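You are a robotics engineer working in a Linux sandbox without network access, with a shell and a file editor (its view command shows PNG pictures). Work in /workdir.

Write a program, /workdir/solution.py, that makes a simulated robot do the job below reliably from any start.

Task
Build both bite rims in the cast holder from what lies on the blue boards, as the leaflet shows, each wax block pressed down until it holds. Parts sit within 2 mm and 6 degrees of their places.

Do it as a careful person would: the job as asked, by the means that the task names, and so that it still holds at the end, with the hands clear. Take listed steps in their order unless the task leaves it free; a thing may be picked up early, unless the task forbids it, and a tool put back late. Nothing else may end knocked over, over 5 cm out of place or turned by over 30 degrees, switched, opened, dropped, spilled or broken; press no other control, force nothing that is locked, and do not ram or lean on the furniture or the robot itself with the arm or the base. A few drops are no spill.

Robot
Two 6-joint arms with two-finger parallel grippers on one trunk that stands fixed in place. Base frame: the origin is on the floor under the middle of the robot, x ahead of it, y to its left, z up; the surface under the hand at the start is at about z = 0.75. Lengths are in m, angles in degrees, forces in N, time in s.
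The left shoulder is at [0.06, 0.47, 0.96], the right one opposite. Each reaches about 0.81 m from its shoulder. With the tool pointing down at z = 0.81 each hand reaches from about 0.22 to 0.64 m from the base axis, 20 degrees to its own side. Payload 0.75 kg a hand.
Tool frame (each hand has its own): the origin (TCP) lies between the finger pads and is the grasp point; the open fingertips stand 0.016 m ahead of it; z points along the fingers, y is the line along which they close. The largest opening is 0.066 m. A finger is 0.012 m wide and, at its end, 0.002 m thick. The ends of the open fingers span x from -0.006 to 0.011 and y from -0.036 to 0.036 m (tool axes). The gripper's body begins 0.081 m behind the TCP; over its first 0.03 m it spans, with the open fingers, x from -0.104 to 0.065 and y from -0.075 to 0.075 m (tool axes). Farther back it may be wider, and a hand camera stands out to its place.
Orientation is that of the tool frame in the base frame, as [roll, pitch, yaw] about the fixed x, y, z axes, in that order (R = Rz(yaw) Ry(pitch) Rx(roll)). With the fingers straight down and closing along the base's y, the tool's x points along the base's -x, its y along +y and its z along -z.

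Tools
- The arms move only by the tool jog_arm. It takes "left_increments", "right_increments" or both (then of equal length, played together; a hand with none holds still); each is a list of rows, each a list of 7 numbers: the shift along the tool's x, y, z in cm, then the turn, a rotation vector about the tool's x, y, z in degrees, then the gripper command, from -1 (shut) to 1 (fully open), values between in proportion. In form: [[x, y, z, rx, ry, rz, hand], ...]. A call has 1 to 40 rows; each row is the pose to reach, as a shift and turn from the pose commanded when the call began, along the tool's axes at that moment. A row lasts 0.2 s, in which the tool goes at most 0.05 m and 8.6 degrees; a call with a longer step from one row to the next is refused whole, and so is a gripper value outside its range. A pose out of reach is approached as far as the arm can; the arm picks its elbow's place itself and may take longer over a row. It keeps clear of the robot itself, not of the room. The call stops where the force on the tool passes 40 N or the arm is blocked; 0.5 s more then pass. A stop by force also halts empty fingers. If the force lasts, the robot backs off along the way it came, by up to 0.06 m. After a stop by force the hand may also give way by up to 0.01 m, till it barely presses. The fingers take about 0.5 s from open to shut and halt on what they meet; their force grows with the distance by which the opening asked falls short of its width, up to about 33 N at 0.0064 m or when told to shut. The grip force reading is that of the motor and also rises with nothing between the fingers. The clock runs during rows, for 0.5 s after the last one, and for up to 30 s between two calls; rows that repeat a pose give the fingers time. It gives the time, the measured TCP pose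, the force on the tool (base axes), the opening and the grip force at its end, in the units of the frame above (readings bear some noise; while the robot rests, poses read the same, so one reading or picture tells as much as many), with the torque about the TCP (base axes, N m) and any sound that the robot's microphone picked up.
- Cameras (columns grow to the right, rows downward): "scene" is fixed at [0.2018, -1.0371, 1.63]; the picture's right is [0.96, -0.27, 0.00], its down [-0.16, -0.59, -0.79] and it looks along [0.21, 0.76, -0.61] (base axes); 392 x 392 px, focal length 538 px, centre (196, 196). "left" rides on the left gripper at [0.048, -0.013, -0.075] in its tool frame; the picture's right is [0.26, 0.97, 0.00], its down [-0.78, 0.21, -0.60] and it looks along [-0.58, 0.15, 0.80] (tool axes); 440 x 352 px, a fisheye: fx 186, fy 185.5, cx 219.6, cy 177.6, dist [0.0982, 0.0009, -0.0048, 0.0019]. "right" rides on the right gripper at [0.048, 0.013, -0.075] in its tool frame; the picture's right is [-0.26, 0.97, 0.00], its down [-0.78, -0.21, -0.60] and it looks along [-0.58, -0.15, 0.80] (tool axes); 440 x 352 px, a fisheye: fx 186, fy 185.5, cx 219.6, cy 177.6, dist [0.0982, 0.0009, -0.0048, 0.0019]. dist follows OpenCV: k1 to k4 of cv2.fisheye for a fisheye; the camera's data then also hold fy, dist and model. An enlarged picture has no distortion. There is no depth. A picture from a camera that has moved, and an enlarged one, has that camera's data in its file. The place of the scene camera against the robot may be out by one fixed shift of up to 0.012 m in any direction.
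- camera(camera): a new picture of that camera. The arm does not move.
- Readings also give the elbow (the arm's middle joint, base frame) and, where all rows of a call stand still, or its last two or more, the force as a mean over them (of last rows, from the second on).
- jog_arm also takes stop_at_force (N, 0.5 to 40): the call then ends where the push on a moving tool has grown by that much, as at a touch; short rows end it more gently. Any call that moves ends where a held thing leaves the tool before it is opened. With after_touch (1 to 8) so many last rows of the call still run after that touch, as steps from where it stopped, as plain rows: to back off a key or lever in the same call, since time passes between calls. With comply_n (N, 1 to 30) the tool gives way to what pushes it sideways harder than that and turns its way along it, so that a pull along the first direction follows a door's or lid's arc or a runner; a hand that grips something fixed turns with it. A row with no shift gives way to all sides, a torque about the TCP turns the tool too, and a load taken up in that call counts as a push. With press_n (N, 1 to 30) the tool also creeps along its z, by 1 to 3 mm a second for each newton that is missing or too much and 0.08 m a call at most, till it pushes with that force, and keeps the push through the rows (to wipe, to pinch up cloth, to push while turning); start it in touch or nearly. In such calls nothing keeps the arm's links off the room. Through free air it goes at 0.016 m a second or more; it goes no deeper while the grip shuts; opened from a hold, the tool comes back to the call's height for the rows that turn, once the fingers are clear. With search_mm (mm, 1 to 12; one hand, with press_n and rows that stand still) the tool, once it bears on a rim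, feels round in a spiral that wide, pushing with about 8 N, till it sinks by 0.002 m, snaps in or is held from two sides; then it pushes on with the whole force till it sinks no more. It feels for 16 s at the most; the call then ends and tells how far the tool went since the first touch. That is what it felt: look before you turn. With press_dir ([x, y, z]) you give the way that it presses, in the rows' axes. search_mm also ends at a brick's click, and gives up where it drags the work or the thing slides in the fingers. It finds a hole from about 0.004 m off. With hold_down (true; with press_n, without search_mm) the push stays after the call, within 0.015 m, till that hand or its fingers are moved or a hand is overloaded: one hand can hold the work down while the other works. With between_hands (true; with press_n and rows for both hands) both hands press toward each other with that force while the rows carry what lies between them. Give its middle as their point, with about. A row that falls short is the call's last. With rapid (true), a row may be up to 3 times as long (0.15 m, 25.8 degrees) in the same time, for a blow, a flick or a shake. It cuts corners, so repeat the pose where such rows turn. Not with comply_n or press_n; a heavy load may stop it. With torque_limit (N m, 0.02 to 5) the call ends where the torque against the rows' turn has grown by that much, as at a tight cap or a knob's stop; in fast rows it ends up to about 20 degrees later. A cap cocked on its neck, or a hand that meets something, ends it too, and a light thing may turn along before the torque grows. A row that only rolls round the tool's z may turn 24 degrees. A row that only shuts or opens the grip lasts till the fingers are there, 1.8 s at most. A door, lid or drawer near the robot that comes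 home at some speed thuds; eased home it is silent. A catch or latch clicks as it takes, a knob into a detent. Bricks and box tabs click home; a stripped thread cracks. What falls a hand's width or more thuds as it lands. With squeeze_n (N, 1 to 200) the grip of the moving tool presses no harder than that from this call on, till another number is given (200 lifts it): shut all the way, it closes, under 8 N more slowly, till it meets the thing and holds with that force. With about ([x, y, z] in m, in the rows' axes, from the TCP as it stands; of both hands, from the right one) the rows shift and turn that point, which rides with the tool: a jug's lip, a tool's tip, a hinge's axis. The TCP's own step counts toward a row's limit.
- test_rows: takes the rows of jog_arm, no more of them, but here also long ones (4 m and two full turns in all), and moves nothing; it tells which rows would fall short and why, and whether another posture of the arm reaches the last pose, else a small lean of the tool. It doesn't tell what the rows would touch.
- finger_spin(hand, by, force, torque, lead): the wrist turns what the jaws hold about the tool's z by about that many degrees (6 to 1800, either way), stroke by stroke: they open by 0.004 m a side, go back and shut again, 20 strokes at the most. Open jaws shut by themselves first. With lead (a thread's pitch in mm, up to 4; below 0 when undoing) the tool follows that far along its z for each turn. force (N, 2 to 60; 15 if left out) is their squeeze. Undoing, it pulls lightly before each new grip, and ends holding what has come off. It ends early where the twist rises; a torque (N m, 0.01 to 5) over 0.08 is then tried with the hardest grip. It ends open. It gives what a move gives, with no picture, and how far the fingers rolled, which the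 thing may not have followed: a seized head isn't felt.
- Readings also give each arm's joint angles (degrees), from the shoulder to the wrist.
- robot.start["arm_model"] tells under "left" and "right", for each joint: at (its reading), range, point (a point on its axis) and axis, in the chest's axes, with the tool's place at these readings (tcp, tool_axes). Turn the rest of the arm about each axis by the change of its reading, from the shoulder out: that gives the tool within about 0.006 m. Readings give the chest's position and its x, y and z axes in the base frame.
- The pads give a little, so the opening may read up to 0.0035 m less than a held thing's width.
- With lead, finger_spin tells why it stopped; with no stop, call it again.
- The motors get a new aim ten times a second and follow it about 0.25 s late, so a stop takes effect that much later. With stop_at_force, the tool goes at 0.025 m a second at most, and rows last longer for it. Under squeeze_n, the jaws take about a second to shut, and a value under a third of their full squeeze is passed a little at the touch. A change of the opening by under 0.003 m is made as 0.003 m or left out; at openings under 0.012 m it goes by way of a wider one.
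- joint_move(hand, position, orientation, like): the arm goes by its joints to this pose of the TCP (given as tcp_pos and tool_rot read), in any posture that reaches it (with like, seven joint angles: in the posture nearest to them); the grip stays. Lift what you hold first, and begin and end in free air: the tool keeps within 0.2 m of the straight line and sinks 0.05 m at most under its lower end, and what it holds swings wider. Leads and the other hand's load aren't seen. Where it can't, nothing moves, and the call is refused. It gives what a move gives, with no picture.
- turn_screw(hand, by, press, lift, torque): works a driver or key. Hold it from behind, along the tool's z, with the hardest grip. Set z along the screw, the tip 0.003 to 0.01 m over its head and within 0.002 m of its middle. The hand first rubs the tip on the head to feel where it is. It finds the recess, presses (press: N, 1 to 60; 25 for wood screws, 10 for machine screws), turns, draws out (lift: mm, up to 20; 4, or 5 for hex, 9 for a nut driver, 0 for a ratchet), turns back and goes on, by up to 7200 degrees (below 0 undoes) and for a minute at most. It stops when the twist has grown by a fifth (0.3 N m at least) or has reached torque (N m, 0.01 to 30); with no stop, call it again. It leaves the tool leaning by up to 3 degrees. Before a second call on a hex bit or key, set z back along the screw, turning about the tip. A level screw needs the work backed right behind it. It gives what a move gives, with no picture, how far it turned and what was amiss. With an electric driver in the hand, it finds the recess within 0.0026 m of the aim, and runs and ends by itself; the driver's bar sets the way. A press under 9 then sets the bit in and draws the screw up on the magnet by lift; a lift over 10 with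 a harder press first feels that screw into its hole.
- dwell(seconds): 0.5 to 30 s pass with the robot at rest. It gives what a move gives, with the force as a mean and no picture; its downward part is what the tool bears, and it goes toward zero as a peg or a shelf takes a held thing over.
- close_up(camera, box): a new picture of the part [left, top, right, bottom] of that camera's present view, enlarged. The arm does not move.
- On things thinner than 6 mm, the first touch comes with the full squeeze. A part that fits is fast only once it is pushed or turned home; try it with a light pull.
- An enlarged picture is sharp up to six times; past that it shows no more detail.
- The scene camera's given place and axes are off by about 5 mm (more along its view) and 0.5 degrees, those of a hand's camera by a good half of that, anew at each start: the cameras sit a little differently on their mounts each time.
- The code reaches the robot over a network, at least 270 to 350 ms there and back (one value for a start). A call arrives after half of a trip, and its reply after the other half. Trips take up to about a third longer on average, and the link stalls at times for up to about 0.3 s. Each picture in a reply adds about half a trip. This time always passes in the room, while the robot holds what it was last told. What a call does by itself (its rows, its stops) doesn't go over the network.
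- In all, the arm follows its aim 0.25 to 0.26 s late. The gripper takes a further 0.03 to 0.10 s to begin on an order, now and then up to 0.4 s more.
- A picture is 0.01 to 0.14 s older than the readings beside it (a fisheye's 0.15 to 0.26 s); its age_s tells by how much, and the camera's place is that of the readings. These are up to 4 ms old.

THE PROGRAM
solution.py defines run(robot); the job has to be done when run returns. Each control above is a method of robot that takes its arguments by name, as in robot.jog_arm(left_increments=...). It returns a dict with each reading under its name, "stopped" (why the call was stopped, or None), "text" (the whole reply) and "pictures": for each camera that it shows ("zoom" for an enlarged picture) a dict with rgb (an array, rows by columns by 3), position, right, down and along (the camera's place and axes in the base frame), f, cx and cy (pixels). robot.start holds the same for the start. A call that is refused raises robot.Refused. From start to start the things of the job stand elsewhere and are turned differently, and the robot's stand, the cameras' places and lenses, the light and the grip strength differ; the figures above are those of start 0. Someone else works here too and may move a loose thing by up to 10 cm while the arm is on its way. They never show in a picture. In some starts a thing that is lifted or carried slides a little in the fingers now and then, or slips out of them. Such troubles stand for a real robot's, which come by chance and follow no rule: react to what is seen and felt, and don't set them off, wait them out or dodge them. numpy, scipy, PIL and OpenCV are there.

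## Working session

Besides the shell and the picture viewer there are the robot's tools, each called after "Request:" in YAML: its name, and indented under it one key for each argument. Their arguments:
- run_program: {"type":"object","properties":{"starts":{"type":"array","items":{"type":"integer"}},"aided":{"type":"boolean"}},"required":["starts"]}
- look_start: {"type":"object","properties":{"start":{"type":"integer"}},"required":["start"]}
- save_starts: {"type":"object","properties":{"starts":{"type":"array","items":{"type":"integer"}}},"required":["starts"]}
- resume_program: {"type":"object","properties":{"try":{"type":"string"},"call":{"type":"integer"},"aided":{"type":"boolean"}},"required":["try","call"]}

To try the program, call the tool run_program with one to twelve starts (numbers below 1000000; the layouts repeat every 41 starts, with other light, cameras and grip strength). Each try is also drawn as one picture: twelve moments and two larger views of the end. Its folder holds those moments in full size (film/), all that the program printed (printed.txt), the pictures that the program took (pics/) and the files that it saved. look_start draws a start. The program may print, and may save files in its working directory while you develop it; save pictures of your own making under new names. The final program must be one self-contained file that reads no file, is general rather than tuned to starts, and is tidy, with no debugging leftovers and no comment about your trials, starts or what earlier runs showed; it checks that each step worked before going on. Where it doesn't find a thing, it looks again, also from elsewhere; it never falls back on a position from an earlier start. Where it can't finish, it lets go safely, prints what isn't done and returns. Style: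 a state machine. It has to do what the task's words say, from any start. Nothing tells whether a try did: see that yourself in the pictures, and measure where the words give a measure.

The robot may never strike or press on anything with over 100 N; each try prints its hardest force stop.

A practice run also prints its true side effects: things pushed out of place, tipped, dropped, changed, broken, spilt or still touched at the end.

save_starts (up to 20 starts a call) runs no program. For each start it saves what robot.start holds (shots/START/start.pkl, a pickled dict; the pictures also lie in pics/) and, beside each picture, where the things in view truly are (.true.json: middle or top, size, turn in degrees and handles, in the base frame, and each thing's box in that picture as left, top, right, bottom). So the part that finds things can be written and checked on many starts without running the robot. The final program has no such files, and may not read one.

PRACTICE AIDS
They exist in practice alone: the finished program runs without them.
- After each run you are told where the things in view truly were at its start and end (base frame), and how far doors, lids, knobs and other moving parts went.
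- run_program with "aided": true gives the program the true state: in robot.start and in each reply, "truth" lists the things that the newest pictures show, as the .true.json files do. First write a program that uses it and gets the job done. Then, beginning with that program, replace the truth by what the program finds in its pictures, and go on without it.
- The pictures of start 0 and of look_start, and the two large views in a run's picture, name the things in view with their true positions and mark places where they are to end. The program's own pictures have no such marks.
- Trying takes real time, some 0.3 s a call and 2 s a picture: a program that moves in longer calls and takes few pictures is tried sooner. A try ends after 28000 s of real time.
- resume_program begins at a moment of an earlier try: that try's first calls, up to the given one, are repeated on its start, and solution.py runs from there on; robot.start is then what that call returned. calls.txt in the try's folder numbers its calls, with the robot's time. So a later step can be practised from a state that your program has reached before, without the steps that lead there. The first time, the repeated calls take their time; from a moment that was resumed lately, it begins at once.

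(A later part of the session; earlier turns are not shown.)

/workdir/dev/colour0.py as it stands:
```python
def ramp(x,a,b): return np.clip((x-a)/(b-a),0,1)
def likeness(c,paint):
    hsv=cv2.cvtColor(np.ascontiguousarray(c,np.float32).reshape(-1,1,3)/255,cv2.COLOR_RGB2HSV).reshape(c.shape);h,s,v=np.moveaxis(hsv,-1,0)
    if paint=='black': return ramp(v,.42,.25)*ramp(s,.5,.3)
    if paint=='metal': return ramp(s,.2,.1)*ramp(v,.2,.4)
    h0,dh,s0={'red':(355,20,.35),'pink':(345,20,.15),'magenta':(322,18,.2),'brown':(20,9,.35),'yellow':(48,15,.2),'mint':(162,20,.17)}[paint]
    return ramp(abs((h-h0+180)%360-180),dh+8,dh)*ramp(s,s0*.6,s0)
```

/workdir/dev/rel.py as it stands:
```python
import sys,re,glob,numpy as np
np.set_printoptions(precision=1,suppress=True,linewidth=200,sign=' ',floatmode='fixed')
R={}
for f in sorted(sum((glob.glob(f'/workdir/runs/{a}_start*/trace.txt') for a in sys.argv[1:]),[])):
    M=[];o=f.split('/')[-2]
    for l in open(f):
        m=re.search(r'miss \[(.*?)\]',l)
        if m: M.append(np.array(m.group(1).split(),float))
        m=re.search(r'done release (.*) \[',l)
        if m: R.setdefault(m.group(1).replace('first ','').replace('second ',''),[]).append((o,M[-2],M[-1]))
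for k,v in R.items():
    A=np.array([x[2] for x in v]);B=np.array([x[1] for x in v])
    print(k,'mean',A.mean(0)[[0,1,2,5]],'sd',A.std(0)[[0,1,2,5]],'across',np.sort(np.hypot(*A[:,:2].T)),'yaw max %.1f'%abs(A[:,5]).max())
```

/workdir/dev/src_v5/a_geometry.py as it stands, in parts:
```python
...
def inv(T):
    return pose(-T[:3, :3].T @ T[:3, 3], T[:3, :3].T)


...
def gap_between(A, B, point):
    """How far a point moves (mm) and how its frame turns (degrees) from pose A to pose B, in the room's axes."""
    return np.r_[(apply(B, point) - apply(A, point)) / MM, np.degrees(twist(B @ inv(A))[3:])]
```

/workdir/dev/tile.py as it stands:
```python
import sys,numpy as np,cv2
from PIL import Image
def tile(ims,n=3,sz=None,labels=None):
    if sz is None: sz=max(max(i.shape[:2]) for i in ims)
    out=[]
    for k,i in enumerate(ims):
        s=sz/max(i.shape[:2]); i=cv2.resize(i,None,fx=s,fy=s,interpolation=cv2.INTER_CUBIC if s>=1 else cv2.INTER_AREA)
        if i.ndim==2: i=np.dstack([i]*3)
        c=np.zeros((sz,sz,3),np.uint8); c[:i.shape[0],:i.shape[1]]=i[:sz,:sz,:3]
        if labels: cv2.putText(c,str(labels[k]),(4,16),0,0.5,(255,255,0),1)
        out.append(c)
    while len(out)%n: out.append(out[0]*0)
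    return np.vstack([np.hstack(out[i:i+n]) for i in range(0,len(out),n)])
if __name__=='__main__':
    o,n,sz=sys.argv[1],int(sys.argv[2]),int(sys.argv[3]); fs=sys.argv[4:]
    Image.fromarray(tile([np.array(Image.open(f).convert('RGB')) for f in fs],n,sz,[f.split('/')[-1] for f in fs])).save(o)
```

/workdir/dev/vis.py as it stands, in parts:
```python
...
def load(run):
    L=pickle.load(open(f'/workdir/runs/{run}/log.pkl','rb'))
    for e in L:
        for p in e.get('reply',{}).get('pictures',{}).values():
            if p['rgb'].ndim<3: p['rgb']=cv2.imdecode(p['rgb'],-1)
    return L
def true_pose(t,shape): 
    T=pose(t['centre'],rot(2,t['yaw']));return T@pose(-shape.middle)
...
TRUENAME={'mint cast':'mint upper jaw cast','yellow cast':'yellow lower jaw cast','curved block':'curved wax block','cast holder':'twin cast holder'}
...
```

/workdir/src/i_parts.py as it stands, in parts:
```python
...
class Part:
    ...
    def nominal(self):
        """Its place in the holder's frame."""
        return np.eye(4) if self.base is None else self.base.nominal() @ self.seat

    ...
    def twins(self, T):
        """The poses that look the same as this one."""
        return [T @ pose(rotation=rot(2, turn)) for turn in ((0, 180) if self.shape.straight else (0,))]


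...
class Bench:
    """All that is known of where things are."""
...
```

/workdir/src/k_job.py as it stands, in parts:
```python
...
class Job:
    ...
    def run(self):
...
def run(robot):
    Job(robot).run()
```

Request:
run_program:
  starts: [46,56,42,43,45,48,50,51,57,60,82,88]
  aided: true

```text
start 46: the program ran to its end; ended at 1364 s after 547 calls; force stops 0; side effects: none; picture: runs/020_start46/film.png
truly, at the start (base frame, m): twin cast holder middle [0.59, 0.075, 0.758], turned 84.0 degrees; mint upper jaw cast middle [0.53, 0.397, 0.768], turned 92.0 degrees; upper baseplate middle [0.546, 0.312, 0.763], turned -158.0 degrees; yellow lower jaw cast middle [0.551, -0.312, 0.766], turned 107.0 degrees; lower baseplate middle [0.434, -0.28, 0.759], turned -115.0 degrees; curved wax block middle [0.456, 0.04, 0.756], turned -90.0 degrees; straight red wax block middle [0.413, 0.189, 0.764], turned -148.0 degrees; straight red wax block middle [0.497, -0.005, 0.756], turned 149.0 degrees; straight pink wax block middle [0.345, -0.223, 0.756], turned 127.0 degrees; straight pink wax block middle [0.592, -0.216, 0.756], turned -172.0 degrees; right bite rim board middle [0.472, -0.157, 0.754], turned -88.0 degrees; left bite rim board middle [0.462, 0.286, 0.754], turned -88.0 degrees; brass flame snuffer middle [0.627, 0.242, 0.756], turned -100.0 degrees
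truly, at the end (base frame, m): twin cast holder middle [0.59, 0.075, 0.758], turned 84.0 degrees; mint upper jaw cast middle [0.585, 0.03, 0.773], turned 83.0 degrees; upper baseplate middle [0.587, 0.03, 0.782], turned 82.0 degrees; yellow lower jaw cast middle [0.594, 0.121, 0.778], turned 85.0 degrees; lower baseplate middle [0.591, 0.121, 0.782], turned 83.0 degrees; curved wax block middle [0.597, 0.029, 0.793], turned 82.0 degrees; straight red wax block middle [0.574, 0.052, 0.793], turned 85.0 degrees; straight red wax block middle [0.569, 0.013, 0.793], turned 83.0 degrees; straight pink wax block middle [0.585, 0.141, 0.793], turned 85.0 degrees; straight pink wax block middle [0.58, 0.102, 0.793], turned 83.0 degrees; left bite rim board middle [0.462, 0.286, 0.754], turned -88.0 degrees; right bite rim board middle [0.472, -0.157, 0.754], turned -88.0 degrees; green mixing bowl middle [0.68, 0.41, 0.788], turned -90.0 degrees
truly, parts that move: top bench drawer unit drawer slides from 0 (shut) to 495 (open) mm: 0 at the start, 0 to 0 on the way, 0 at the end; kitchen scale tare button slides from 0 (shut) to 2 (open) mm: -0 at the start, -0 to -0 on the way, -0 at the end; tooth case lid turns from 0 (shut) to 150 (open) degrees: -0 at the start, -0 to -0 on the way, -0 at the end; articulator upper arm turns from 0 (shut) to 115 (open) degrees: -0 at the start, -0 to -0 on the way, -0 at the end
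Both bite rims are built.
calls 548 cpu 157

start 56: the program ran to its end; ended at 1168 s after 480 calls; force stops 0; side effects: none; picture: runs/020_start56/film.png
truly, at the start (base frame, m): twin cast holder middle [0.543, 0.028, 0.758], turned -92.0 degrees; mint upper jaw cast middle [0.485, 0.372, 0.769], turned -177.0 degrees; upper baseplate middle [0.337, -0.037, 0.755], turned 68.0 degrees; yellow lower jaw cast middle [0.48, -0.348, 0.766], turned -10.0 degrees; lower baseplate middle [0.431, -0.041, 0.755], turned -28.0 degrees; curved wax block middle [0.398, 0.235, 0.764], turned -57.0 degrees; straight red wax block middle [0.305, 0.247, 0.756], turned 25.0 degrees; straight red wax block middle [0.363, 0.414, 0.756], turned 51.0 degrees; straight pink wax block middle [0.546, -0.13, 0.756], turned -52.0 degrees; straight pink wax block middle [0.426, -0.266, 0.764], turned -43.0 degrees; right bite rim board middle [0.395, -0.199, 0.754], turned -88.0 degrees; left bite rim board middle [0.434, 0.275, 0.754], turned -93.0 degrees; brass flame snuffer middle [0.577, 0.192, 0.756], turned -100.0 degrees; yellow note middle [0.742, -0.332, 1.027], turned -90.0 degrees; white plastic dish middle [0.755, -0.314, 1.067], turned -90.0 degrees; black phone middle [0.763, -0.18, 0.829], turned -46.0 degrees
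truly, at the end (base frame, m): twin cast holder middle [0.543, 0.028, 0.758], turned -92.0 degrees; mint upper jaw cast middle [0.545, 0.073, 0.773], turned -92.0 degrees; upper baseplate middle [0.544, 0.073, 0.782], turned -92.0 degrees; yellow lower jaw cast middle [0.541, -0.017, 0.778], turned -92.0 degrees; lower baseplate middle [0.544, -0.017, 0.782], turned -92.0 degrees; curved wax block middle [0.533, 0.073, 0.793], turned -91.0 degrees; straight red wax block middle [0.558, 0.053, 0.793], turned -90.0 degrees; straight red wax block middle [0.56, 0.092, 0.793], turned -91.0 degrees; straight pink wax block middle [0.553, 0.002, 0.793], turned 89.0 degrees; straight pink wax block middle [0.551, -0.037, 0.793], turned -92.0 degrees; left bite rim board middle [0.434, 0.275, 0.754], turned -93.0 degrees; kitchen scale tare button middle [0.594, 0.475, 0.769], slid to -0.0 (shut 0.0, open 0.002); right bite rim board middle [0.396, -0.199, 0.754], turned -88.0 degrees; green mixing bowl middle [0.63, 0.36, 0.788], turned -90.0 degrees; mint cast with wax rim middle [0.632, -0.538, 0.766], turned -88.0 degrees; cream note middle [0.735, -0.528, 1.012], turned -90.0 degrees
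truly, parts that move: kitchen scale tare button slides from 0 (shut) to 2 (open) mm: -0 at the start, -0 to -0 on the way, -0 at the end; tooth case lid turns from 0 (shut) to 150 (open) degrees: -0 at the start, -0 to -0 on the way, -0 at the end; top bench drawer unit drawer slides from 0 (shut) to 495 (open) mm: 0 at the start, 0 to 0 on the way, 0 at the end; articulator upper arm turns from 0 (shut) to 115 (open) degrees: -0 at the start, -0 to -0 on the way, -0 at the end; second bench drawer unit drawer slides from 0 (shut) to 495 (open) mm: 0 at the start, 0 to 0 on the way, 0 at the end
Setback in lower: the mint cast does not go down
Setback in grasp: the upper baseplate is not where it was expected
Both bite rims are built.
calls 481 cpu 124

start 42: the program ran to its end; ended at 985 s after 445 calls; force stops 0; side effects: none; picture: runs/020_start42/film.png
truly, at the start (base frame, m): twin cast holder middle [0.524, 0.006, 0.758], turned 148.0 degrees; mint upper jaw cast middle [0.362, 0.286, 0.769], turned 99.0 degrees; upper baseplate middle [0.362, 0.404, 0.755], turned 12.0 degrees; yellow lower jaw cast middle [0.369, -0.26, 0.774], turned 21.0 degrees; lower baseplate middle [0.487, -0.304, 0.763], turned -118.0 degrees; curved wax block middle [0.475, 0.155, 0.762], turned 41.0 degrees; straight red wax block middle [0.445, 0.402, 0.756], turned 80.0 degrees; straight red wax block middle [0.31, 0.006, 0.756], turned 178.0 degrees; straight pink wax block middle [0.494, -0.105, 0.756], turned -80.0 degrees; straight pink wax block middle [0.374, 0.126, 0.756], turned 68.0 degrees; right bite rim board middle [0.409, -0.238, 0.754], turned -91.0 degrees; left bite rim board middle [0.406, 0.257, 0.754], turned -88.0 degrees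; brass flame snuffer middle [0.577, 0.192, 0.756], turned -100.0 degrees
truly, at the end (base frame, m): twin cast holder middle [0.524, 0.006, 0.758], turned 148.0 degrees; mint upper jaw cast middle [0.561, -0.019, 0.773], turned 147.0 degrees; upper baseplate middle [0.562, -0.018, 0.782], turned 146.0 degrees; yellow lower jaw cast middle [0.486, 0.03, 0.778], turned 147.0 degrees; lower baseplate middle [0.484, 0.027, 0.782], turned 148.0 degrees; curved wax block middle [0.568, -0.009, 0.793], turned 149.0 degrees; straight red wax block middle [0.57, -0.041, 0.793], turned -35.0 degrees; straight red wax block middle [0.538, -0.02, 0.793], turned 147.0 degrees; straight pink wax block middle [0.463, 0.03, 0.793], turned -32.0 degrees; straight pink wax block middle [0.496, 0.009, 0.793], turned -31.0 degrees; left bite rim board middle [0.407, 0.258, 0.754], turned -88.0 degrees; right bite rim board middle [0.409, -0.238, 0.754], turned -91.0 degrees; kitchen scale tare button middle [0.594, 0.475, 0.769], slid to -0.0 (shut 0.0, open 0.002); green mixing bowl middle [0.63, 0.36, 0.788], turned -90.0 degrees; mint cast with wax rim middle [0.632, -0.538, 0.766], turned -88.0 degrees; cream note middle [0.735, -0.528, 1.012], turned -90.0 degrees
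truly, parts that move: kitchen scale tare button slides from 0 (shut) to 2 (open) mm: -0 at the start, -0 to -0 on the way, -0 at the end; top bench drawer unit drawer slides from 0 (shut) to 495 (open) mm: 0 at the start, 0 to 0 on the way, 0 at the end; tooth case lid turns from 0 (shut) to 150 (open) degrees: -0 at the start, -0 to -0 on the way, -0 at the end; articulator upper arm turns from 0 (shut) to 115 (open) degrees: -0 at the start, -0 to -0 on the way, -0 at the end; second bench drawer unit drawer slides from 0 (shut) to 495 (open) mm: 0 at the start, 0 to 0 on the way, 0 at the end; tooth case lid turns from 0 (shut) to 150 (open) degrees: -0 at the start, -0 to -0 on the way, -0 at the end; tooth case lid turns from 0 (shut) to 150 (open) degrees: -0 at the start, -0 to -0 on the way, -0 at the end
Setback in grasp: the first pink block is not where it was expected
Both bite rims are built.
calls 446 cpu 119

start 43: the program ran to its end; ended at 889 s after 398 calls; force stops 0; side effects: none; picture: runs/020_start43/film.png
truly, at the start (base frame, m): twin cast holder middle [0.406, 0.12, 0.758], turned -63.0 degrees; mint upper jaw cast middle [0.298, 0.507, 0.765], turned 153.0 degrees; upper baseplate middle [0.382, 0.377, 0.763], turned 89.0 degrees; yellow lower jaw cast middle [0.279, 0.186, 0.766], turned -89.0 degrees; lower baseplate middle [0.348, -0.083, 0.763], turned -31.0 degrees; curved wax block middle [0.282, 0.302, 0.764], turned -25.0 degrees; straight red wax block middle [0.419, 0.445, 0.764], turned -69.0 degrees; straight red wax block middle [0.482, 0.363, 0.756], turned -157.0 degrees; straight pink wax block middle [0.38, -0.234, 0.755], turned 93.0 degrees; straight pink wax block middle [0.474,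 -0.171, 0.764], turned 58.0 degrees; right bite rim board middle [0.434, -0.124, 0.754], turned -93.0 degrees; left bite rim board middle [0.348, 0.375, 0.754], turned -91.0 degrees; brass flame snuffer middle [0.527, 0.292, 0.756], turned -100.0 degrees; green mixing bowl middle [0.58, 0.46, 0.788], turned -90.0 degrees; plaster mixing spatula middle [0.633, 0.341, 0.755], turned -28.0 degrees; black phone middle [0.713, -0.08, 0.829], turned -46.0 degrees
truly, at the end (base frame, m): twin cast holder middle [0.406, 0.12, 0.758], turned -63.0 degrees; mint upper jaw cast middle [0.386, 0.16, 0.773], turned -62.0 degrees; upper baseplate middle [0.385, 0.159, 0.782], turned -63.0 degrees; yellow lower jaw cast middle [0.427, 0.08, 0.778], turned -63.0 degrees; lower baseplate middle [0.43, 0.081, 0.782], turned -63.0 degrees; curved wax block middle [0.375, 0.154, 0.793], turned -63.0 degrees; straight red wax block middle [0.407, 0.148, 0.793], turned -63.0 degrees; straight red wax block middle [0.389, 0.183, 0.793], turned -63.0 degrees; straight pink wax block middle [0.428, 0.103, 0.793], turned -62.0 degrees; straight pink wax block middle [0.446, 0.068, 0.793], turned 116.0 degrees; left bite rim board middle [0.348, 0.375, 0.754], turned -91.0 degrees; kitchen scale tare button middle [0.544, 0.575, 0.769], slid to -0.0 (shut 0.0, open 0.002); green mixing bowl middle [0.58, 0.46, 0.788], turned -90.0 degrees; mint cast with wax rim middle [0.583, -0.438, 0.766], turned -88.0 degrees; brass flame snuffer middle [0.527, 0.292, 0.756], turned -100.0 degrees; steel wax spatula middle [0.577, -0.576, 0.754], turned 94.0 degrees
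truly, parts that move: kitchen scale tare button slides from 0 (shut) to 2 (open) mm: -0 at the start, -0 to -0 on the way, -0 at the end; top bench drawer unit drawer slides from 0 (shut) to 495 (open) mm: 0 at the start, 0 to 0 on the way, 0 at the end; tooth case lid turns from 0 (shut) to 150 (open) degrees: -0 at the start, -0 to -0 on the way, -0 at the end; tooth case lid turns from 0 (shut) to 150 (open) degrees: -0 at the start, -0 to -0 on the way, -0 at the end; tooth case lid turns from 0 (shut) to 150 (open) degrees: -0 at the start, -0 to -0 on the way, -0 at the end; tooth case lid turns from 0 (shut) to 150 (open) degrees: -0 at the start, -0 to -0 on the way, -0 at the end; articulator upper arm turns from 0 (shut) to 115 (open) degrees: -0 at the start, -0 to -0 on the way, -0 at the end; second bench drawer unit drawer slides from 0 (shut) to 495 (open) mm: 0 at the start, 0 to 0 on the way, 0 at the end
Both bite rims are built.
calls 399 cpu 116

start 45: the program ran to its end; ended at 1167 s after 493 calls; force stops 0; side effects: none; picture: runs/020_start45/film.png
truly, at the start (base frame, m): twin cast holder middle [0.546, -0.086, 0.758], turned 1.0 degrees; mint upper jaw cast middle [0.423, 0.201, 0.769], turned 40.0 degrees; upper baseplate middle [0.442, 0.104, 0.763], turned -109.0 degrees; yellow lower jaw cast middle [0.49, -0.477, 0.766], turned 128.0 degrees; lower baseplate middle [0.551, -0.259, 0.755], turned -30.0 degrees; curved wax block middle [0.336, 0.314, 0.756], turned 150.0 degrees; straight red wax block middle [0.295, 0.26, 0.756], turned 59.0 degrees; straight red wax block middle [0.378, -0.047, 0.756], turned -5.0 degrees; straight pink wax block middle [0.368, -0.116, 0.756], turned 143.0 degrees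; straight pink wax block middle [0.55, -0.323, 0.756], turned -29.0 degrees; right bite rim board middle [0.415, -0.3, 0.754], turned -90.0 degrees; left bite rim board middle [0.426, 0.149, 0.754], turned -94.0 degrees; brass flame snuffer middle [0.577, 0.092, 0.756], turned -100.0 degrees; green mixing bowl middle [0.63, 0.26, 0.788], turned -90.0 degrees; plaster mixing spatula middle [0.683, 0.141, 0.755], turned -28.0 degrees; black phone middle [0.763, -0.28, 0.829], turned -46.0 degrees
truly, at the end (base frame, m): twin cast holder middle [0.546, -0.086, 0.758], turned 1.0 degrees; mint upper jaw cast middle [0.5, -0.086, 0.773], turned 1.0 degrees; upper baseplate middle [0.5, -0.088, 0.782], turned 1.0 degrees; yellow lower jaw cast middle [0.59, -0.085, 0.778], turned 1.0 degrees; lower baseplate middle [0.59, -0.083, 0.782], turned 1.0 degrees; curved wax block middle [0.5, -0.099, 0.793], turned -2.0 degrees; straight red wax block middle [0.519, -0.073, 0.793], turned 2.0 degrees; straight red wax block middle [0.48, -0.074, 0.793], turned -179.0 degrees; straight pink wax block middle [0.57, -0.075, 0.793], turned 2.0 degrees; straight pink wax block middle [0.609, -0.074, 0.793], turned 1.0 degrees; right bite rim board middle [0.415, -0.3, 0.754], turned -90.0 degrees; kitchen scale tare button middle [0.594, 0.375, 0.769], slid to -0.0 (shut 0.0, open 0.002); left bite rim board middle [0.427, 0.149, 0.754], turned -94.0 degrees; mint cast with wax rim middle [0.632, -0.638, 0.766], turned -88.0 degrees; green mixing bowl middle [0.63, 0.26, 0.788], turned -90.0 degrees; yellow note middle [0.742, -0.432, 1.027], turned -90.0 degrees
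truly, parts that move: kitchen scale tare button slides from 0 (shut) to 2 (open) mm: -0 at the start, -0 to -0 on the way, -0 at the end; top bench drawer unit drawer slides from 0 (shut) to 495 (open) mm: 0 at the start, 0 to 0 on the way, 0 at the end; tooth case lid turns from 0 (shut) to 150 (open) degrees: -0 at the start, -0 to -0 on the way, -0 at the end; articulator upper arm turns from 0 (shut) to 115 (open) degrees: -0 at the start, -0 to -0 on the way, -0 at the end
Setback in set_down: the right arm was stopped: stopped in row 7 (right hand): the held thing left the tool; the commanded pose is now the measured one
Both bite rims are built.
calls 494 cpu 110

start 48: the program ran to its end; ended at 936 s after 427 calls; force stops 0; side effects: none; picture: runs/020_start48/film.png
truly, at the start (base frame, m): twin cast holder middle [0.418, 0.129, 0.758], turned -43.0 degrees; mint upper jaw cast middle [0.305, 0.455, 0.769], turned -49.0 degrees; upper baseplate middle [0.248, 0.143, 0.755], turned -180.0 degrees; yellow lower jaw cast middle [0.276, 0.226, 0.771], turned -175.0 degrees; lower baseplate middle [0.455, -0.184, 0.755], turned 93.0 degrees; curved wax block middle [0.213, 0.374, 0.762], turned 80.0 degrees; straight red wax block middle [0.389, 0.505, 0.756], turned 101.0 degrees; straight red wax block middle [0.209, 0.263, 0.756], turned 151.0 degrees; straight pink wax block middle [0.389, -0.145, 0.764], turned 164.0 degrees; straight pink wax block middle [0.232, 0.053, 0.756], turned -50.0 degrees; right bite rim board middle [0.304, -0.112, 0.754], turned -90.0 degrees; green mixing bowl middle [0.53, 0.46, 0.788], turned -90.0 degrees; brass flame snuffer middle [0.477, 0.292, 0.756], turned -100.0 degrees; black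 phone middle [0.663, -0.08, 0.829], turned -46.0 degrees; yellow note middle [0.642, -0.232, 1.027], turned -90.0 degrees; left bite rim board middle [0.315, 0.35, 0.754], turned -90.0 degrees
truly, at the end (base frame, m): twin cast holder middle [0.418, 0.129, 0.758], turned -43.0 degrees; mint upper jaw cast middle [0.386, 0.16, 0.773], turned -43.0 degrees; upper baseplate middle [0.384, 0.158, 0.782], turned -44.0 degrees; yellow lower jaw cast middle [0.451, 0.098, 0.778], turned -43.0 degrees; lower baseplate middle [0.454, 0.101, 0.782], turned -43.0 degrees; curved wax block middle [0.377, 0.15, 0.793], turned -44.0 degrees; straight red wax block middle [0.409, 0.156, 0.793], turned -43.0 degrees; straight red wax block middle [0.381, 0.183, 0.793], turned 137.0 degrees; straight pink wax block middle [0.474, 0.093, 0.793], turned 137.0 degrees; straight pink wax block middle [0.445, 0.12, 0.793], turned -43.0 degrees; left bite rim board middle [0.318, 0.348, 0.754], turned -90.0 degrees; green mixing bowl middle [0.53, 0.46, 0.788], turned -90.0 degrees; kitchen scale tare button middle [0.494, 0.575, 0.769], slid to -0.0 (shut 0.0, open 0.002); mint cast with wax rim middle [0.533, -0.437, 0.766], turned -88.0 degrees; cream note middle [0.635, -0.428, 1.012], turned -90.0 degrees; steel wax spatula middle [0.527, -0.576, 0.754], turned 94.0 degrees
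truly, parts that move: kitchen scale tare button slides from 0 (shut) to 2 (open) mm: -0 at the start, -0 to -0 on the way, -0 at the end; tooth case lid turns from 0 (shut) to 150 (open) degrees: -0 at the start, -0 to -0 on the way, -0 at the end; tooth case lid turns from 0 (shut) to 150 (open) degrees: -0 at the start, -0 to -0 on the way, -0 at the end; tooth case lid turns from 0 (shut) to 150 (open) degrees: -0 at the start, -0 to -0 on the way, -0 at the end; tooth case lid turns from 0 (shut) to 150 (open) degrees: -0 at the start, -0 to -0 on the way, -0 at the end; tooth case lid turns from 0 (shut) to 150 (open) degrees: -0 at the start, -0 to -0 on the way, -0 at the end; articulator upper arm turns from 0 (shut) to 115 (open) degrees: -0 at the start, -0 to -0 on the way, -0 at the end
Setback in approach: the second pink block is not where it was expected
Both bite rims are built.
calls 428 cpu 116

start 50: the program ran to its end; ended at 1124 s after 474 calls; force stops 1, the hardest at 40 N; side effects: none; picture: runs/020_start50/film.png
truly, at the start (base frame, m): twin cast holder middle [0.522, 0.054, 0.758], turned 157.0 degrees; mint upper jaw cast middle [0.357, 0.473, 0.761], turned 0.0 degrees; upper baseplate middle [0.483, 0.484, 0.755], turned 128.0 degrees; yellow lower jaw cast middle [0.331, -0.107, 0.773], turned 19.0 degrees; lower baseplate middle [0.393, -0.305, 0.761], turned -167.0 degrees; curved wax block middle [0.376, 0.235, 0.764], turned 146.0 degrees; straight red wax block middle [0.377, 0.025, 0.756], turned 80.0 degrees; straight red wax block middle [0.31, 0.208, 0.76], turned 100.0 degrees; straight pink wax block middle [0.349, 0.117, 0.756], turned -124.0 degrees; straight pink wax block middle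 [0.512, -0.137, 0.764], turned -148.0 degrees; right bite rim board middle [0.43, -0.2, 0.754], turned -91.0 degrees; left bite rim board middle [0.415, 0.3, 0.754], turned -90.0 degrees; brass flame snuffer middle [0.577, 0.242, 0.756], turned -100.0 degrees; yellow note middle [0.742, -0.282, 1.027], turned -90.0 degrees
truly, at the end (base frame, m): twin cast holder middle [0.522, 0.054, 0.758], turned 157.0 degrees; mint upper jaw cast middle [0.562, 0.036, 0.773], turned 157.0 degrees; upper baseplate middle [0.563, 0.038, 0.782], turned 156.0 degrees; yellow lower jaw cast middle [0.48, 0.072, 0.778], turned 157.0 degrees; lower baseplate middle [0.478, 0.069, 0.782], turned 157.0 degrees; curved wax block middle [0.568, 0.048, 0.793], turned 157.0 degrees; straight red wax block middle [0.539, 0.032, 0.793], turned 157.0 degrees; straight red wax block middle [0.575, 0.016, 0.793], turned 158.0 degrees; straight pink wax block middle [0.493, 0.054, 0.793], turned -23.0 degrees; straight pink wax block middle [0.457, 0.069, 0.793], turned 157.0 degrees; left bite rim board middle [0.415, 0.3, 0.754], turned -90.0 degrees; kitchen scale tare button middle [0.594, 0.525, 0.769], slid to -0.0 (shut 0.0, open 0.002); right bite rim board middle [0.43, -0.2, 0.754], turned -91.0 degrees; green mixing bowl middle [0.63, 0.41, 0.788], turned -90.0 degrees; mint cast with wax rim middle [0.633, -0.487, 0.766], turned -88.0 degrees; brass flame snuffer middle [0.577, 0.242, 0.756], turned -100.0 degrees
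truly, parts that move: kitchen scale tare button slides from 0 (shut) to 2 (open) mm: -0 at the start, -0 to -0 on the way, -0 at the end; top bench drawer unit drawer slides from 0 (shut) to 495 (open) mm: 0 at the start, 0 to 0 on the way, 0 at the end; tooth case lid turns from 0 (shut) to 150 (open) degrees: -0 at the start, -0 to -0 on the way, -0 at the end; articulator upper arm turns from 0 (shut) to 115 (open) degrees: -0 at the start, -0 to -0 on the way, -0 at the end; second bench drawer unit drawer slides from 0 (shut) to 495 (open) mm: 0 at the start, 0 to 0 on the way, 0 at the end
Setback in align: the left arm was stopped: stopped in row 8 (left hand): the force on the tool passed its limit at 40 N (the readings are from after the stop); the commanded pose is now the measured one
Setback in set_down: the right arm was stopped: stopped in row 17 (right hand): the held thing left the tool; the commanded pose is now the measured one
Both bite rims are built.
calls 475 cpu 122

start 51: the program ran to its end; ended at 841 s after 383 calls; force stops 0; side effects: none; picture: runs/020_start51/film.png
truly, at the start (base frame, m): twin cast holder middle [0.485, -0.013, 0.758], turned -84.0 degrees; mint upper jaw cast middle [0.436, 0.377, 0.761], turned -176.0 degrees; upper baseplate middle [0.368, 0.171, 0.763], turned 55.0 degrees; yellow lower jaw cast middle [0.644, -0.177, 0.766], turned -143.0 degrees; lower baseplate middle [0.344, -0.157, 0.763], turned 12.0 degrees; curved wax block middle [0.36, -0.044, 0.756], turned -154.0 degrees; straight red wax block middle [0.487, 0.258, 0.764], turned 26.0 degrees; straight red wax block middle [0.376, 0.015, 0.756], turned -93.0 degrees; straight pink wax block middle [0.342, 0.054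, 0.756], turned 117.0 degrees; straight pink wax block middle [0.316, -0.357, 0.755], turned -122.0 degrees; left bite rim board middle [0.421, 0.204, 0.754], turned -91.0 degrees; brass flame snuffer middle [0.577, 0.142, 0.756], turned -100.0 degrees; right bite rim board middle [0.405, -0.247, 0.754], turned -90.0 degrees; green mixing bowl middle [0.63, 0.31, 0.788], turned -90.0 degrees; plaster mixing spatula middle [0.683, 0.191, 0.755], turned -28.0 degrees; top bench drawer unit drawer middle [0.549, 0.3, 0.636], slid to 0.0 (shut 0.0, open 0.495)
truly, at the end (base frame, m): twin cast holder middle [0.485, -0.013, 0.758], turned -84.0 degrees; mint upper jaw cast middle [0.481, 0.031, 0.773], turned -84.0 degrees; upper baseplate middle [0.479, 0.032, 0.782], turned -84.0 degrees; yellow lower jaw cast middle [0.49, -0.057, 0.778], turned -84.0 degrees; lower baseplate middle [0.493, -0.057, 0.782], turned -83.0 degrees; curved wax block middle [0.469, 0.03, 0.793], turned -83.0 degrees; straight red wax block middle [0.497, 0.014, 0.793], turned 97.0 degrees; straight red wax block middle [0.492, 0.053, 0.793], turned -82.0 degrees; straight pink wax block middle [0.499, -0.037, 0.793], turned 97.0 degrees; straight pink wax block middle [0.504, -0.076, 0.793], turned 96.0 degrees; right bite rim board middle [0.405, -0.247, 0.754], turned -90.0 degrees; left bite rim board middle [0.421, 0.204, 0.754], turned -91.0 degrees; mint cast with wax rim middle [0.632, -0.588, 0.766], turned -88.0 degrees; green mixing bowl middle [0.63, 0.31, 0.788], turned -90.0 degrees; beige note middle [0.743, -0.497, 1.012], turned -90.0 degrees
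truly, parts that move: top bench drawer unit drawer slides from 0 (shut) to 495 (open) mm: 0 at the start, 0 to 0 on the way, 0 at the end; kitchen scale tare button slides from 0 (shut) to 2 (open) mm: -0 at the start, -0 to -0 on the way, -0 at the end; tooth case lid turns from 0 (shut) to 150 (open) degrees: -0 at the start, -0 to -0 on the way, -0 at the end; articulator upper arm turns from 0 (shut) to 115 (open) degrees: -0 at the start, -0 to -0 on the way, -0 at the end
Both bite rims are built.
calls 384 cpu 96

start 57: the program ran to its end; ended at 880 s after 410 calls; force stops 0; side effects: none; picture: runs/020_start57/film.png
truly, at the start (base frame, m): twin cast holder middle [0.443, 0.008, 0.758], turned -77.0 degrees; mint upper jaw cast middle [0.385, 0.248, 0.769], turned -73.0 degrees; upper baseplate middle [0.379, 0.434, 0.755], turned 128.0 degrees; yellow lower jaw cast middle [0.301, -0.108, 0.77], turned 162.0 degrees; lower baseplate middle [0.485, -0.264, 0.759], turned -153.0 degrees; curved wax block middle [0.418, 0.153, 0.763], turned 59.0 degrees; straight red wax block middle [0.342, 0.153, 0.764], turned 25.0 degrees; straight red wax block middle [0.289, 0.239, 0.764], turned 93.0 degrees; straight pink wax block middle [0.276, 0.038, 0.756], turned -95.0 degrees; straight pink wax block middle [0.325, 0.007, 0.756], turned 28.0 degrees; right bite rim board middle [0.368, -0.24, 0.754], turned -91.0 degrees; left bite rim board middle [0.365, 0.25, 0.754], turned -90.0 degrees; brass flame snuffer middle [0.527, 0.192, 0.756], turned -100.0 degrees; black phone middle [0.713, -0.18, 0.829], turned -46.0 degrees; green mixing bowl middle [0.58, 0.36, 0.788], turned -90.0 degrees; yellow note middle [0.692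, -0.332, 1.027], turned -90.0 degrees
truly, at the end (base frame, m): twin cast holder middle [0.443, 0.008, 0.758], turned -77.0 degrees; mint upper jaw cast middle [0.434, 0.052, 0.773], turned -79.0 degrees; upper baseplate middle [0.433, 0.052, 0.782], turned -79.0 degrees; yellow lower jaw cast middle [0.453, -0.036, 0.778], turned -77.0 degrees; lower baseplate middle [0.457, -0.035, 0.782], turned -76.0 degrees; curved wax block middle [0.422, 0.05, 0.793], turned -79.0 degrees; straight red wax block middle [0.444, 0.074, 0.793], turned -78.0 degrees; straight red wax block middle [0.451, 0.036, 0.793], turned -78.0 degrees; straight pink wax block middle [0.46, -0.014, 0.793], turned -76.0 degrees; straight pink wax block middle [0.469, -0.052, 0.793], turned -78.0 degrees; kitchen scale tare button middle [0.544, 0.475, 0.769], slid to -0.0 (shut 0.0, open 0.002); left bite rim board middle [0.365, 0.25, 0.754], turned -90.0 degrees; right bite rim board middle [0.368, -0.24, 0.754], turned -91.0 degrees; green mixing bowl middle [0.58, 0.36, 0.788], turned -90.0 degrees; mint cast with wax rim middle [0.582, -0.538, 0.766], turned -88.0 degrees; cream note middle [0.685, -0.528, 1.012], turned -90.0 degrees
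truly, parts that move: kitchen scale tare button slides from 0 (shut) to 2 (open) mm: -0 at the start, -0 to -0 on the way, -0 at the end; articulator upper arm turns from 0 (shut) to 115 (open) degrees: -0 at the start, -0 to -0 on the way, -0 at the end
Both bite rims are built.
calls 411 cpu 99

start 60: the program ran to its end; ended at 1028 s after 446 calls; force stops 0; side effects: none; picture: runs/020_start60/film.png
truly, at the start (base frame, m): twin cast holder middle [0.569, -0.033, 0.758], turned -40.0 degrees; mint upper jaw cast middle [0.412, -0.017, 0.761], turned -58.0 degrees; upper baseplate middle [0.498, 0.249, 0.763], turned -178.0 degrees; yellow lower jaw cast middle [0.417, -0.181, 0.774], turned -99.0 degrees; lower baseplate middle [0.457, -0.36, 0.762], turned 126.0 degrees; curved wax block middle [0.546, 0.156, 0.764], turned 177.0 degrees; straight red wax block middle [0.585, 0.263, 0.756], turned 79.0 degrees; straight red wax block middle [0.418, 0.063, 0.756], turned -158.0 degrees; straight pink wax block middle [0.597, -0.208, 0.756], turned -137.0 degrees; straight pink wax block middle [0.479, -0.28, 0.764], turned 155.0 degrees; right bite rim board middle [0.465, -0.259, 0.754], turned -94.0 degrees; left bite rim board middle [0.465, 0.2, 0.754], turned -90.0 degrees
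truly, at the end (base frame, m): twin cast holder middle [0.569, -0.033, 0.758], turned -40.0 degrees; mint upper jaw cast middle [0.535, -0.004, 0.773], turned -41.0 degrees; upper baseplate middle [0.533, -0.005, 0.782], turned -43.0 degrees; yellow lower jaw cast middle [0.603, -0.062, 0.778], turned -40.0 degrees; lower baseplate middle [0.605, -0.06, 0.782], turned -39.0 degrees; curved wax block middle [0.526, -0.013, 0.793], turned -45.0 degrees; straight red wax block middle [0.558, -0.007, 0.793], turned -40.0 degrees; straight red wax block middle [0.529, 0.02, 0.793], turned -43.0 degrees; straight pink wax block middle [0.595, -0.041, 0.793], turned -41.0 degrees; straight pink wax block middle [0.625, -0.066, 0.793], turned 140.0 degrees; right bite rim board middle [0.465, -0.259, 0.754], turned -94.0 degrees; left bite rim board middle [0.465, 0.2, 0.754], turned -90.0 degrees
truly, parts that move: top bench drawer unit drawer slides from 0 (shut) to 495 (open) mm: 0 at the start, 0 to 0 on the way, 0 at the end; kitchen scale tare button slides from 0 (shut) to 2 (open) mm: -0 at the start, -0 to -0 on the way, -0 at the end; tooth case lid turns from 0 (shut) to 150 (open) degrees: -0 at the start, -0 to -0 on the way, -0 at the end; articulator upper arm turns from 0 (shut) to 115 (open) degrees: -0 at the start, -0 to -0 on the way, -0 at the end
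Setback in carry: the right arm was stopped: stopped in row 11 (right hand): the held thing left the tool; the commanded pose is now the measured one
Both bite rims are built.
calls 447 cpu 117

start 82: the program ran to its end; ended at 984 s after 439 calls; force stops 0; side effects: none; picture: runs/020_start82/film.png
truly, at the start (base frame, m): twin cast holder middle [0.395, -0.041, 0.758], turned 169.0 degrees; mint upper jaw cast middle [0.518, 0.297, 0.766], turned 4.0 degrees; upper baseplate middle [0.404, 0.167, 0.763], turned 33.0 degrees; yellow lower jaw cast middle [0.458, -0.357, 0.774], turned 17.0 degrees; lower baseplate middle [0.329, -0.312, 0.763], turned -84.0 degrees; curved wax block middle [0.545, -0.027, 0.756], turned -147.0 degrees; straight red wax block middle [0.513, 0.185, 0.764], turned -16.0 degrees; straight red wax block middle [0.516, -0.102, 0.756], turned -15.0 degrees; straight pink wax block middle [0.648, -0.227, 0.756], turned -6.0 degrees; straight pink wax block middle [0.382, -0.33, 0.764], turned 44.0 degrees; left bite rim board middle [0.421, 0.174, 0.754], turned -86.0 degrees; right bite rim board middle [0.412, -0.271, 0.754], turned -93.0 degrees; brass flame snuffer middle [0.577, 0.092, 0.756], turned -100.0 degrees; green mixing bowl middle [0.63, 0.26, 0.788], turned -90.0 degrees; plaster mixing spatula middle [0.683, 0.141, 0.755], turned -28.0 degrees
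truly, at the end (base frame, m): twin cast holder middle [0.395, -0.041, 0.758], turned 169.0 degrees; mint upper jaw cast middle [0.44, -0.05, 0.773], turned 169.0 degrees; upper baseplate middle [0.441, -0.048, 0.782], turned 168.0 degrees; yellow lower jaw cast middle [0.352, -0.033, 0.778], turned 169.0 degrees; lower baseplate middle [0.351, -0.036, 0.782], turned 169.0 degrees; curved wax block middle [0.443, -0.037, 0.793], turned 169.0 degrees; straight red wax block middle [0.418, -0.059, 0.793], turned 168.0 degrees; straight red wax block middle [0.457, -0.067, 0.793], turned -16.0 degrees; straight pink wax block middle [0.369, -0.047, 0.793], turned -12.0 degrees; straight pink wax block middle [0.33, -0.04, 0.793], turned -10.0 degrees; right bite rim board middle [0.412, -0.271, 0.754], turned -93.0 degrees; left bite rim board middle [0.421, 0.174, 0.754], turned -86.0 degrees; mint cast with wax rim middle [0.632, -0.638, 0.766], turned -88.0 degrees; yellow note middle [0.742, -0.432, 1.027], turned -90.0 degrees; green mixing bowl middle [0.631, 0.259, 0.788], turned -90.0 degrees; kitchen scale middle [0.68, 0.43, 0.759], turned -90.0 degrees
truly, parts that move: tooth case lid turns from 0 (shut) to 150 (open) degrees: -0 at the start, -0 to -0 on the way, -0 at the end; articulator upper arm turns from 0 (shut) to 115 (open) degrees: -0 at the start, -0 to -0 on the way, -0 at the end; top bench drawer unit drawer slides from 0 (shut) to 495 (open) mm: 0 at the start, 0 to 0 on the way, 0 at the end; kitchen scale tare button slides from 0 (shut) to 2 (open) mm: -0 at the start, -0 to -0 on the way, -0 at the end
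Setback in carry: the right arm was stopped: stopped in row 17 (right hand): the held thing left the tool; the commanded pose is now the measured one
Setback in grasp: the first red block is not where it was expected
Both bite rims are built.
calls 440 cpu 110

start 88: the program ran to its end; ended at 1031 s after 448 calls; force stops 0; side effects: none; picture: runs/020_start88/film.png
truly, at the start (base frame, m): twin cast holder middle [0.535, -0.006, 0.758], turned 156.0 degrees; mint upper jaw cast middle [0.502, 0.433, 0.761], turned -144.0 degrees; upper baseplate middle [0.362, 0.239, 0.763], turned -31.0 degrees; yellow lower jaw cast middle [0.33, -0.045, 0.766], turned -158.0 degrees; lower baseplate middle [0.335, -0.125, 0.762], turned -173.0 degrees; curved wax block middle [0.511, 0.343, 0.761], turned -180.0 degrees; straight red wax block middle [0.332, 0.165, 0.764], turned -76.0 degrees; straight red wax block middle [0.423, 0.26, 0.764], turned -1.0 degrees; straight pink wax block middle [0.322, 0.027, 0.756], turned 120.0 degrees; straight pink wax block middle [0.49, -0.231, 0.764], turned -86.0 degrees; right bite rim board middle [0.408, -0.232, 0.754], turned -93.0 degrees; left bite rim board middle [0.418, 0.239, 0.754], turned -85.0 degrees
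truly, at the end (base frame, m): twin cast holder middle [0.535, -0.006, 0.758], turned 156.0 degrees; mint upper jaw cast middle [0.576, -0.025, 0.773], turned 157.0 degrees; upper baseplate middle [0.577, -0.023, 0.782], turned 156.0 degrees; yellow lower jaw cast middle [0.494, 0.011, 0.778], turned 157.0 degrees; lower baseplate middle [0.492, 0.009, 0.782], turned 157.0 degrees; curved wax block middle [0.582, -0.013, 0.793], turned 154.0 degrees; straight red wax block middle [0.553, -0.03, 0.793], turned -24.0 degrees; straight pink wax block middle [0.507, -0.007, 0.793], turned 155.0 degrees; straight pink wax block middle [0.471, 0.009, 0.793], turned -23.0 degrees; right bite rim board middle [0.408, -0.232, 0.754], turned -93.0 degrees; left bite rim board middle [0.419, 0.238, 0.754], turned -85.0 degrees; kitchen scale tare button middle [0.594, 0.475, 0.769], slid to -0.0 (shut 0.0, open 0.002); green mixing bowl middle [0.63, 0.36, 0.788], turned -90.0 degrees; mint cast with wax rim middle [0.632, -0.538, 0.766], turned -88.0 degrees; cream note middle [0.735, -0.528, 1.012], turned -90.0 degrees; beige note middle [0.743, -0.447, 1.012], turned -90.0 degrees
truly, parts that move: kitchen scale tare button slides from 0 (shut) to 2 (open) mm: -0 at the start, -0 to -0 on the way, -0 at the end; top bench drawer unit drawer slides from 0 (shut) to 495 (open) mm: 0 at the start, 0 to 0 on the way, 0 at the end; articulator upper arm turns from 0 (shut) to 115 (open) degrees: -0 at the start, -0 to -0 on the way, -0 at the end
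Both bite rims are built.
calls 449 cpu 111
```

```bash
cd /workdir; cat > dev/final.py <<'E'
from vis import *
def one(run):
    L=pickle.load(open(f'/workdir/runs/{run}/log.pkl','rb'));b=Bench();seen={}
    last=max(i for i,e in enumerate(L) if e['call']=='jog_arm' and e['kw'].get('squeeze_n'))
    for e in L[last+1:]:
        tr=e.get('reply',{}).get('truth') or []
        for nm in {t['name'] for t in tr}:
            c=[t for t in tr if t['name']==nm]
            if len(c)>=len(seen.get(nm,[])): seen[nm]=c
    out=[]
    for p in (b.holder,*b.parts):
        nm=TRUENAME.get(p.name) or ('straight %s wax block'%p.name.split()[1] if p.shape.straight else p.name)
        c=[true_pose(t,p.shape) for t in seen.get(nm,[])]
        if not c: out.append('   ?   ');continue
        if p is b.holder: p.T=c[0];continue
        p.T=min(c,key=lambda T:np.linalg.norm((T-b.holder.T@p.nominal())[:3,3]));s=''
        for ref in (p.base.T@p.seat,b.holder.T@p.nominal())[:1 if p.base is b.holder else 2]:
            g=min((gap_between(np.eye(4),inv(ref)@T,p.shape.middle) for T in p.twins(p.T)),key=lambda g:abs(g[3:]).sum())
            s+='%.1f/%d '%(np.linalg.norm(g[:2]),round(abs(g[5])))
        out.append(s)
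    print(run[4:].ljust(8),'| '.join(out))
for f in sorted(sum((glob.glob(f'/workdir/runs/{a}_start*/log.pkl') for a in sys.argv[1:]),[])): one(f.split('/')[-2])
E
cd dev; python final.py 020; python rel.py 020; grep -B8 -A3 "XX" ../runs/020_start50/trace.txt | cut -c1-180 | head -30;  grep -B8 -A8 "go down" ../runs/020_start56/trace.txt | cut -c1-180
```

```text
start42  1.5/1 | 0.3/1 1.6/2 | 0.2/3 1.7/1 | 0.8/1 1.6/3 | 0.7/1 0.6/1 | 0.3/1 | 0.5/1 0.2/0 | 0.8/1 0.9/1 | 0.4/0 0.6/0 
start43  0.4/1 | 0.4/1 0.8/0 | 0.2/0 0.6/0 | 0.9/0 0.8/0 | 0.8/0 1.2/0 | 0.5/0 | 0.5/0 0.8/0 | 1.1/1 0.7/1 | 0.6/1 0.6/1 
start45  1.2/0 | 0.6/0 1.0/0 | 0.2/3 1.2/3 | 1.1/0 1.6/0 | 0.7/1 1.3/1 | 1.0/0 | 1.1/0 1.4/0 | 0.5/1 1.6/1 | 0.5/0 1.3/0 
start46  0.3/1 | 0.6/1 0.4/2 | 1.0/0 0.5/2 | 0.1/1 0.7/1 | 0.8/3 1.2/1 | 1.4/1 | 0.3/2 1.0/1 | 0.9/0 1.4/1 | 0.3/2 0.9/1 
start48  0.9/0 | 1.4/1 0.7/1 | 0.6/0 0.8/1 | 0.6/1 0.6/0 | 0.6/1 0.7/0 | 0.4/0 | 1.1/0 1.0/0 | 0.5/0 0.5/0 | 0.8/0 1.2/0 
start50  1.4/0 | 0.8/1 1.0/1 | 0.5/1 0.3/0 | 0.5/2 0.8/1 | 0.1/1 1.4/0 | 0.7/0 | 0.8/0 1.4/0 | 0.4/0 1.1/0 | 0.1/0 1.3/0 
start51  1.0/0 | 1.3/0 0.4/0 | 1.2/1 1.1/1 | 0.3/2 0.5/2 | 0.8/1 0.8/1 | 0.8/0 | 0.3/1 0.4/1 | 0.3/0 0.3/1 | 0.9/1 0.9/0 
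start56  0.3/0 | 0.5/0 0.8/0 | 0.4/1 0.8/1 | 0.1/1 0.8/1 | 0.7/2 0.1/2 | 0.5/0 | 0.1/0 0.6/0 | 0.2/1 0.5/1 | 0.6/0 1.2/0 
start57  1.0/2 | 0.5/0 1.5/2 | 0.3/0 1.5/2 | 0.4/1 1.8/1 | 0.8/1 0.2/1 | 0.3/0 | 1.0/1 0.8/1 | 0.3/0 0.4/1 | 0.7/2 0.4/1 
start60  0.4/1 | 1.1/2 0.7/3 | 0.5/2 0.8/5 | 0.6/0 0.9/3 | 0.3/3 1.2/0 | 0.6/0 | 0.4/1 0.7/1 | 0.4/2 1.0/1 | 0.3/1 0.7/0 
start82  0.9/0 | 0.9/1 1.6/1 | 0.4/1 1.6/0 | 0.2/4 1.5/5 | 0.8/0 0.8/1 | 1.3/0 | 0.4/0 0.9/0 | 0.9/1 1.3/1 | 0.5/1 0.4/1 
start88  0.6/1 | 0.8/1 0.3/0 | 0.5/2 0.9/2 | 0.5/1 0.9/1 | 0.9/0 0.9/0 | 1.2/1 | 1.2/0 0.7/1 | 0.9/2 1.0/1 | 0.1/0 0.9/1 
mint cast mean [ 0.0  0.2  0.5 -0.1] sd [ 0.5  0.4  0.3  0.3] across [ 0.2  0.2  0.3  0.4  0.4  0.6  0.6  0.7  0.8  0.8  1.0  1.1] yaw max 1.0
upper baseplate mean [ 0.1  0.1  0.2  0.0] sd [ 0.4  0.5  0.2  0.2] across [ 0.3  0.3  0.4  0.5  0.5  0.5  0.7  0.7  0.7  0.8  0.9  1.3] yaw max 0.4
curved block mean [ 0.1  0.2  0.1  0.1] sd [ 0.6  0.2  0.2  1.4] across [ 0.1  0.2  0.3  0.4  0.4  0.6  0.6  0.7  0.9  0.9  0.9  1.1] yaw max 2.9
red block mean [ 0.1  0.1  0.2  0.5] sd [ 0.4  0.4  0.5  1.1] across [ 0.1  0.1  0.3  0.4  0.4  0.4  0.4  0.4  0.4  0.5  0.5  0.5  0.6  0.6  0.6  0.6  0.6  0.6  0.7  0.7  0.7  0.7  0.7  1.1] yaw max 3.3
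yellow cast mean [ 0.2 -0.1  0.6 -0.0] sd [ 0.4  0.6  0.3  0.4] across [ 0.2  0.3  0.3  0.4  0.4  0.6  0.6  0.7  0.9  1.0  1.1  1.2] yaw max 1.0
lower baseplate mean [ 0.1  0.1  0.1  0.1] sd [ 0.5  0.5  0.3  0.3] across [ 0.2  0.3  0.5  0.6  0.6  0.7  0.8  0.8  0.8  0.9  0.9  1.2] yaw max 0.5
pink block mean [ 0.1  0.0  0.0 -0.0] sd [ 0.3  0.4  0.5  0.6] across [ 0.2  0.2  0.3  0.4  0.4  0.4  0.4  0.4  0.4  0.4  0.5  0.5  0.5  0.5  0.5  0.5  0.6  0.6  0.6  0.6  0.6  0.7  0.7  0.7] yaw max 1.2
 169  383   hold curved block left w 10 lean -32 q [-43.2  19.7 137.5 110.6  13.2  37.3] cost 4.1+2.8
 172  403     obs *67 69 s [74]  err[-2.3 -1.6  0.0] yaw  0.4 tilt 0.6/0.0
 174  410     obs *60 62 s [67]  err[-2.6 -1.8 -0.1] yaw  0.4 tilt 0.3/0.0
 176  414     settle 1 calls [ 0.9 -0.1  0.4  0.3 -0.5  0.1]
 177  416     grip 0.0 -> 12.3
 179  418     obs 55 55 *56 55 s [61]  err[-2.7 -1.2 -0.8] yaw -0.2 tilt 1.9/1.0 held [-1.7 -1.5  0.5 -2.5  0.5  1.8]
 181  429     obs 56 *66 s [71, 76, 71] A err[-0.5  0.1 -0.1] yaw  1.1 tilt 18.2/18.0 miss [-1.3 -1.6 41.7 -7.1 16.8  5.7] H err[-0.2  0.0  0.2] 
 182  432    !! stopped in row 8 (left hand): the force on the tool passed its limit at 40 N (the readings are from after the stop); the commanded pose is now the measured one
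 182  432   XX align the left arm was stopped: stopped in row 8 (left hand): the force on the tool passed its limit at 40 N (the readings are from after the stop); the commanded po
 184  435 done recover curved block [ 573.8   44.1  871.9]
 184  435   stage [ 550.0  150.0  756.0] 180 0
 186  443     obs *66 66 s [72] A err[-1.2 -0.3 -0.0] yaw -0.5 tilt 0.6/0.0 held [-0.5 -1.0  3.0  1.2 18.8 -2.6]
--
 341  802   hold lower baseplate right w 55 lean -13 q [  18.3   23.9  120.1   21.1   34.3   77.9] cost 0.1+8.2
 344  816     obs 36 *56 s [65]  err[ 2.3 -0.6  1.4] yaw  0.1 tilt 14.1/13.0
 346  820     obs 35 *58 s [66]  err[ 2.2 -0.6  1.7] yaw -0.0 tilt 14.3/13.0
 348  824     settle 1 calls [-0.1  0.4 -0.3  0.2  0.1  0.1]
 349  828     grip 0.0 -> 53.2
 351  830     obs 62 *62 62 62 s [69]  err[ 2.1 -2.2  0.5] yaw  0.2 tilt 15.1/15.0 held [ 0.3 -0.1  0.1 -0.1  0.7 -0.2]
 351  830   stage [360.0 -50.0 754.8] -120 0
 352  837    !! stopped in row 17 (right hand): the held thing left the tool; the commanded pose is now the measured one
 352  837   XX set_down the right arm was stopped: stopped in row 17 (right hand): the held thing left the tool; the commanded pose is now the measured one
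 353  840     grip 64.0 -> 64.1
 355  843 done recover lower baseplate [359.4 -49.2 806.5]
 358  848 done search lower baseplate [376.1 -62.4 752.7]
 107  226     grip 0.0 -> 57.3
 109  228     obs 65 *65 65 66 s [72]  err[-2.2  8.3 -0.1] yaw  0.8 tilt 1.5/0.0 held [ 0.3  0.1 -1.5  1.5  0.5  0.6]
 112  245     obs *64 64 s [72, 76]  err[-2.9  7.2 -0.1] yaw  0.6 tilt 1.2/1.0 miss [-1.3 -1.0 39.4 -0.0  1.3  0.2] H err[-2.3  7.9 -0.7] 
 115  251     settle 2 calls [-0.3  0.5  0.8  0.6  0.6  0.4]
 116  251     obs *66 66 s [74, 76]  err[-2.2  7.4 -0.4] yaw  0.8 tilt 1.3/2.0 miss [-0.3 -0.7  7.8 -0.3  1.3  0.4] H err[-1.9  8.0 -0.5] 
 122  262     settle 5 calls [ 0.2 -0.2 -1.6 -0.1 -0.3  0.1]
 123  262     obs *67 67 s [75, 77]  err[-1.5  6.8  0.2] yaw  0.8 tilt 0.6/3.0 miss [-0.3 -0.3  5.3  0.7  0.3  0.4] H err[-1.6  7.5 -0.3] 
 126  268     press 1 [-6.04, 5.77, 7.2]
 126  268   XX lower the mint cast does not go down
 128  271 done recover mint cast [ 540.0   81.9  828.3]
 128  271   stage [ 440.0   80.0  761.3] -90 0
 130  276     obs *66 66 s [73]  err[-2.2  6.6  1.3] yaw  1.1 tilt 0.6/3.0 held [ 0.4  0.2 -1.8  3.4  1.8  1.1]
 133  284     grip 67.0 -> 65.9
 135  286     obs *78 79 s [80]  err[-2.6  6.7  1.1] yaw  0.4 tilt 0.0/0.0
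 135  286 done set_down mint cast [ 440.4   79.7  762.1]
 135  286   hold mint cast left w 58 lean -32 q [-54.1  44.3  85.7  41.9  39.7  94.8] cost 1.4+2.1
 137  291     obs *76 75 s [79]  err[-2.7  6.5  0.7] yaw  0.4 tilt 0.1/0.0
```

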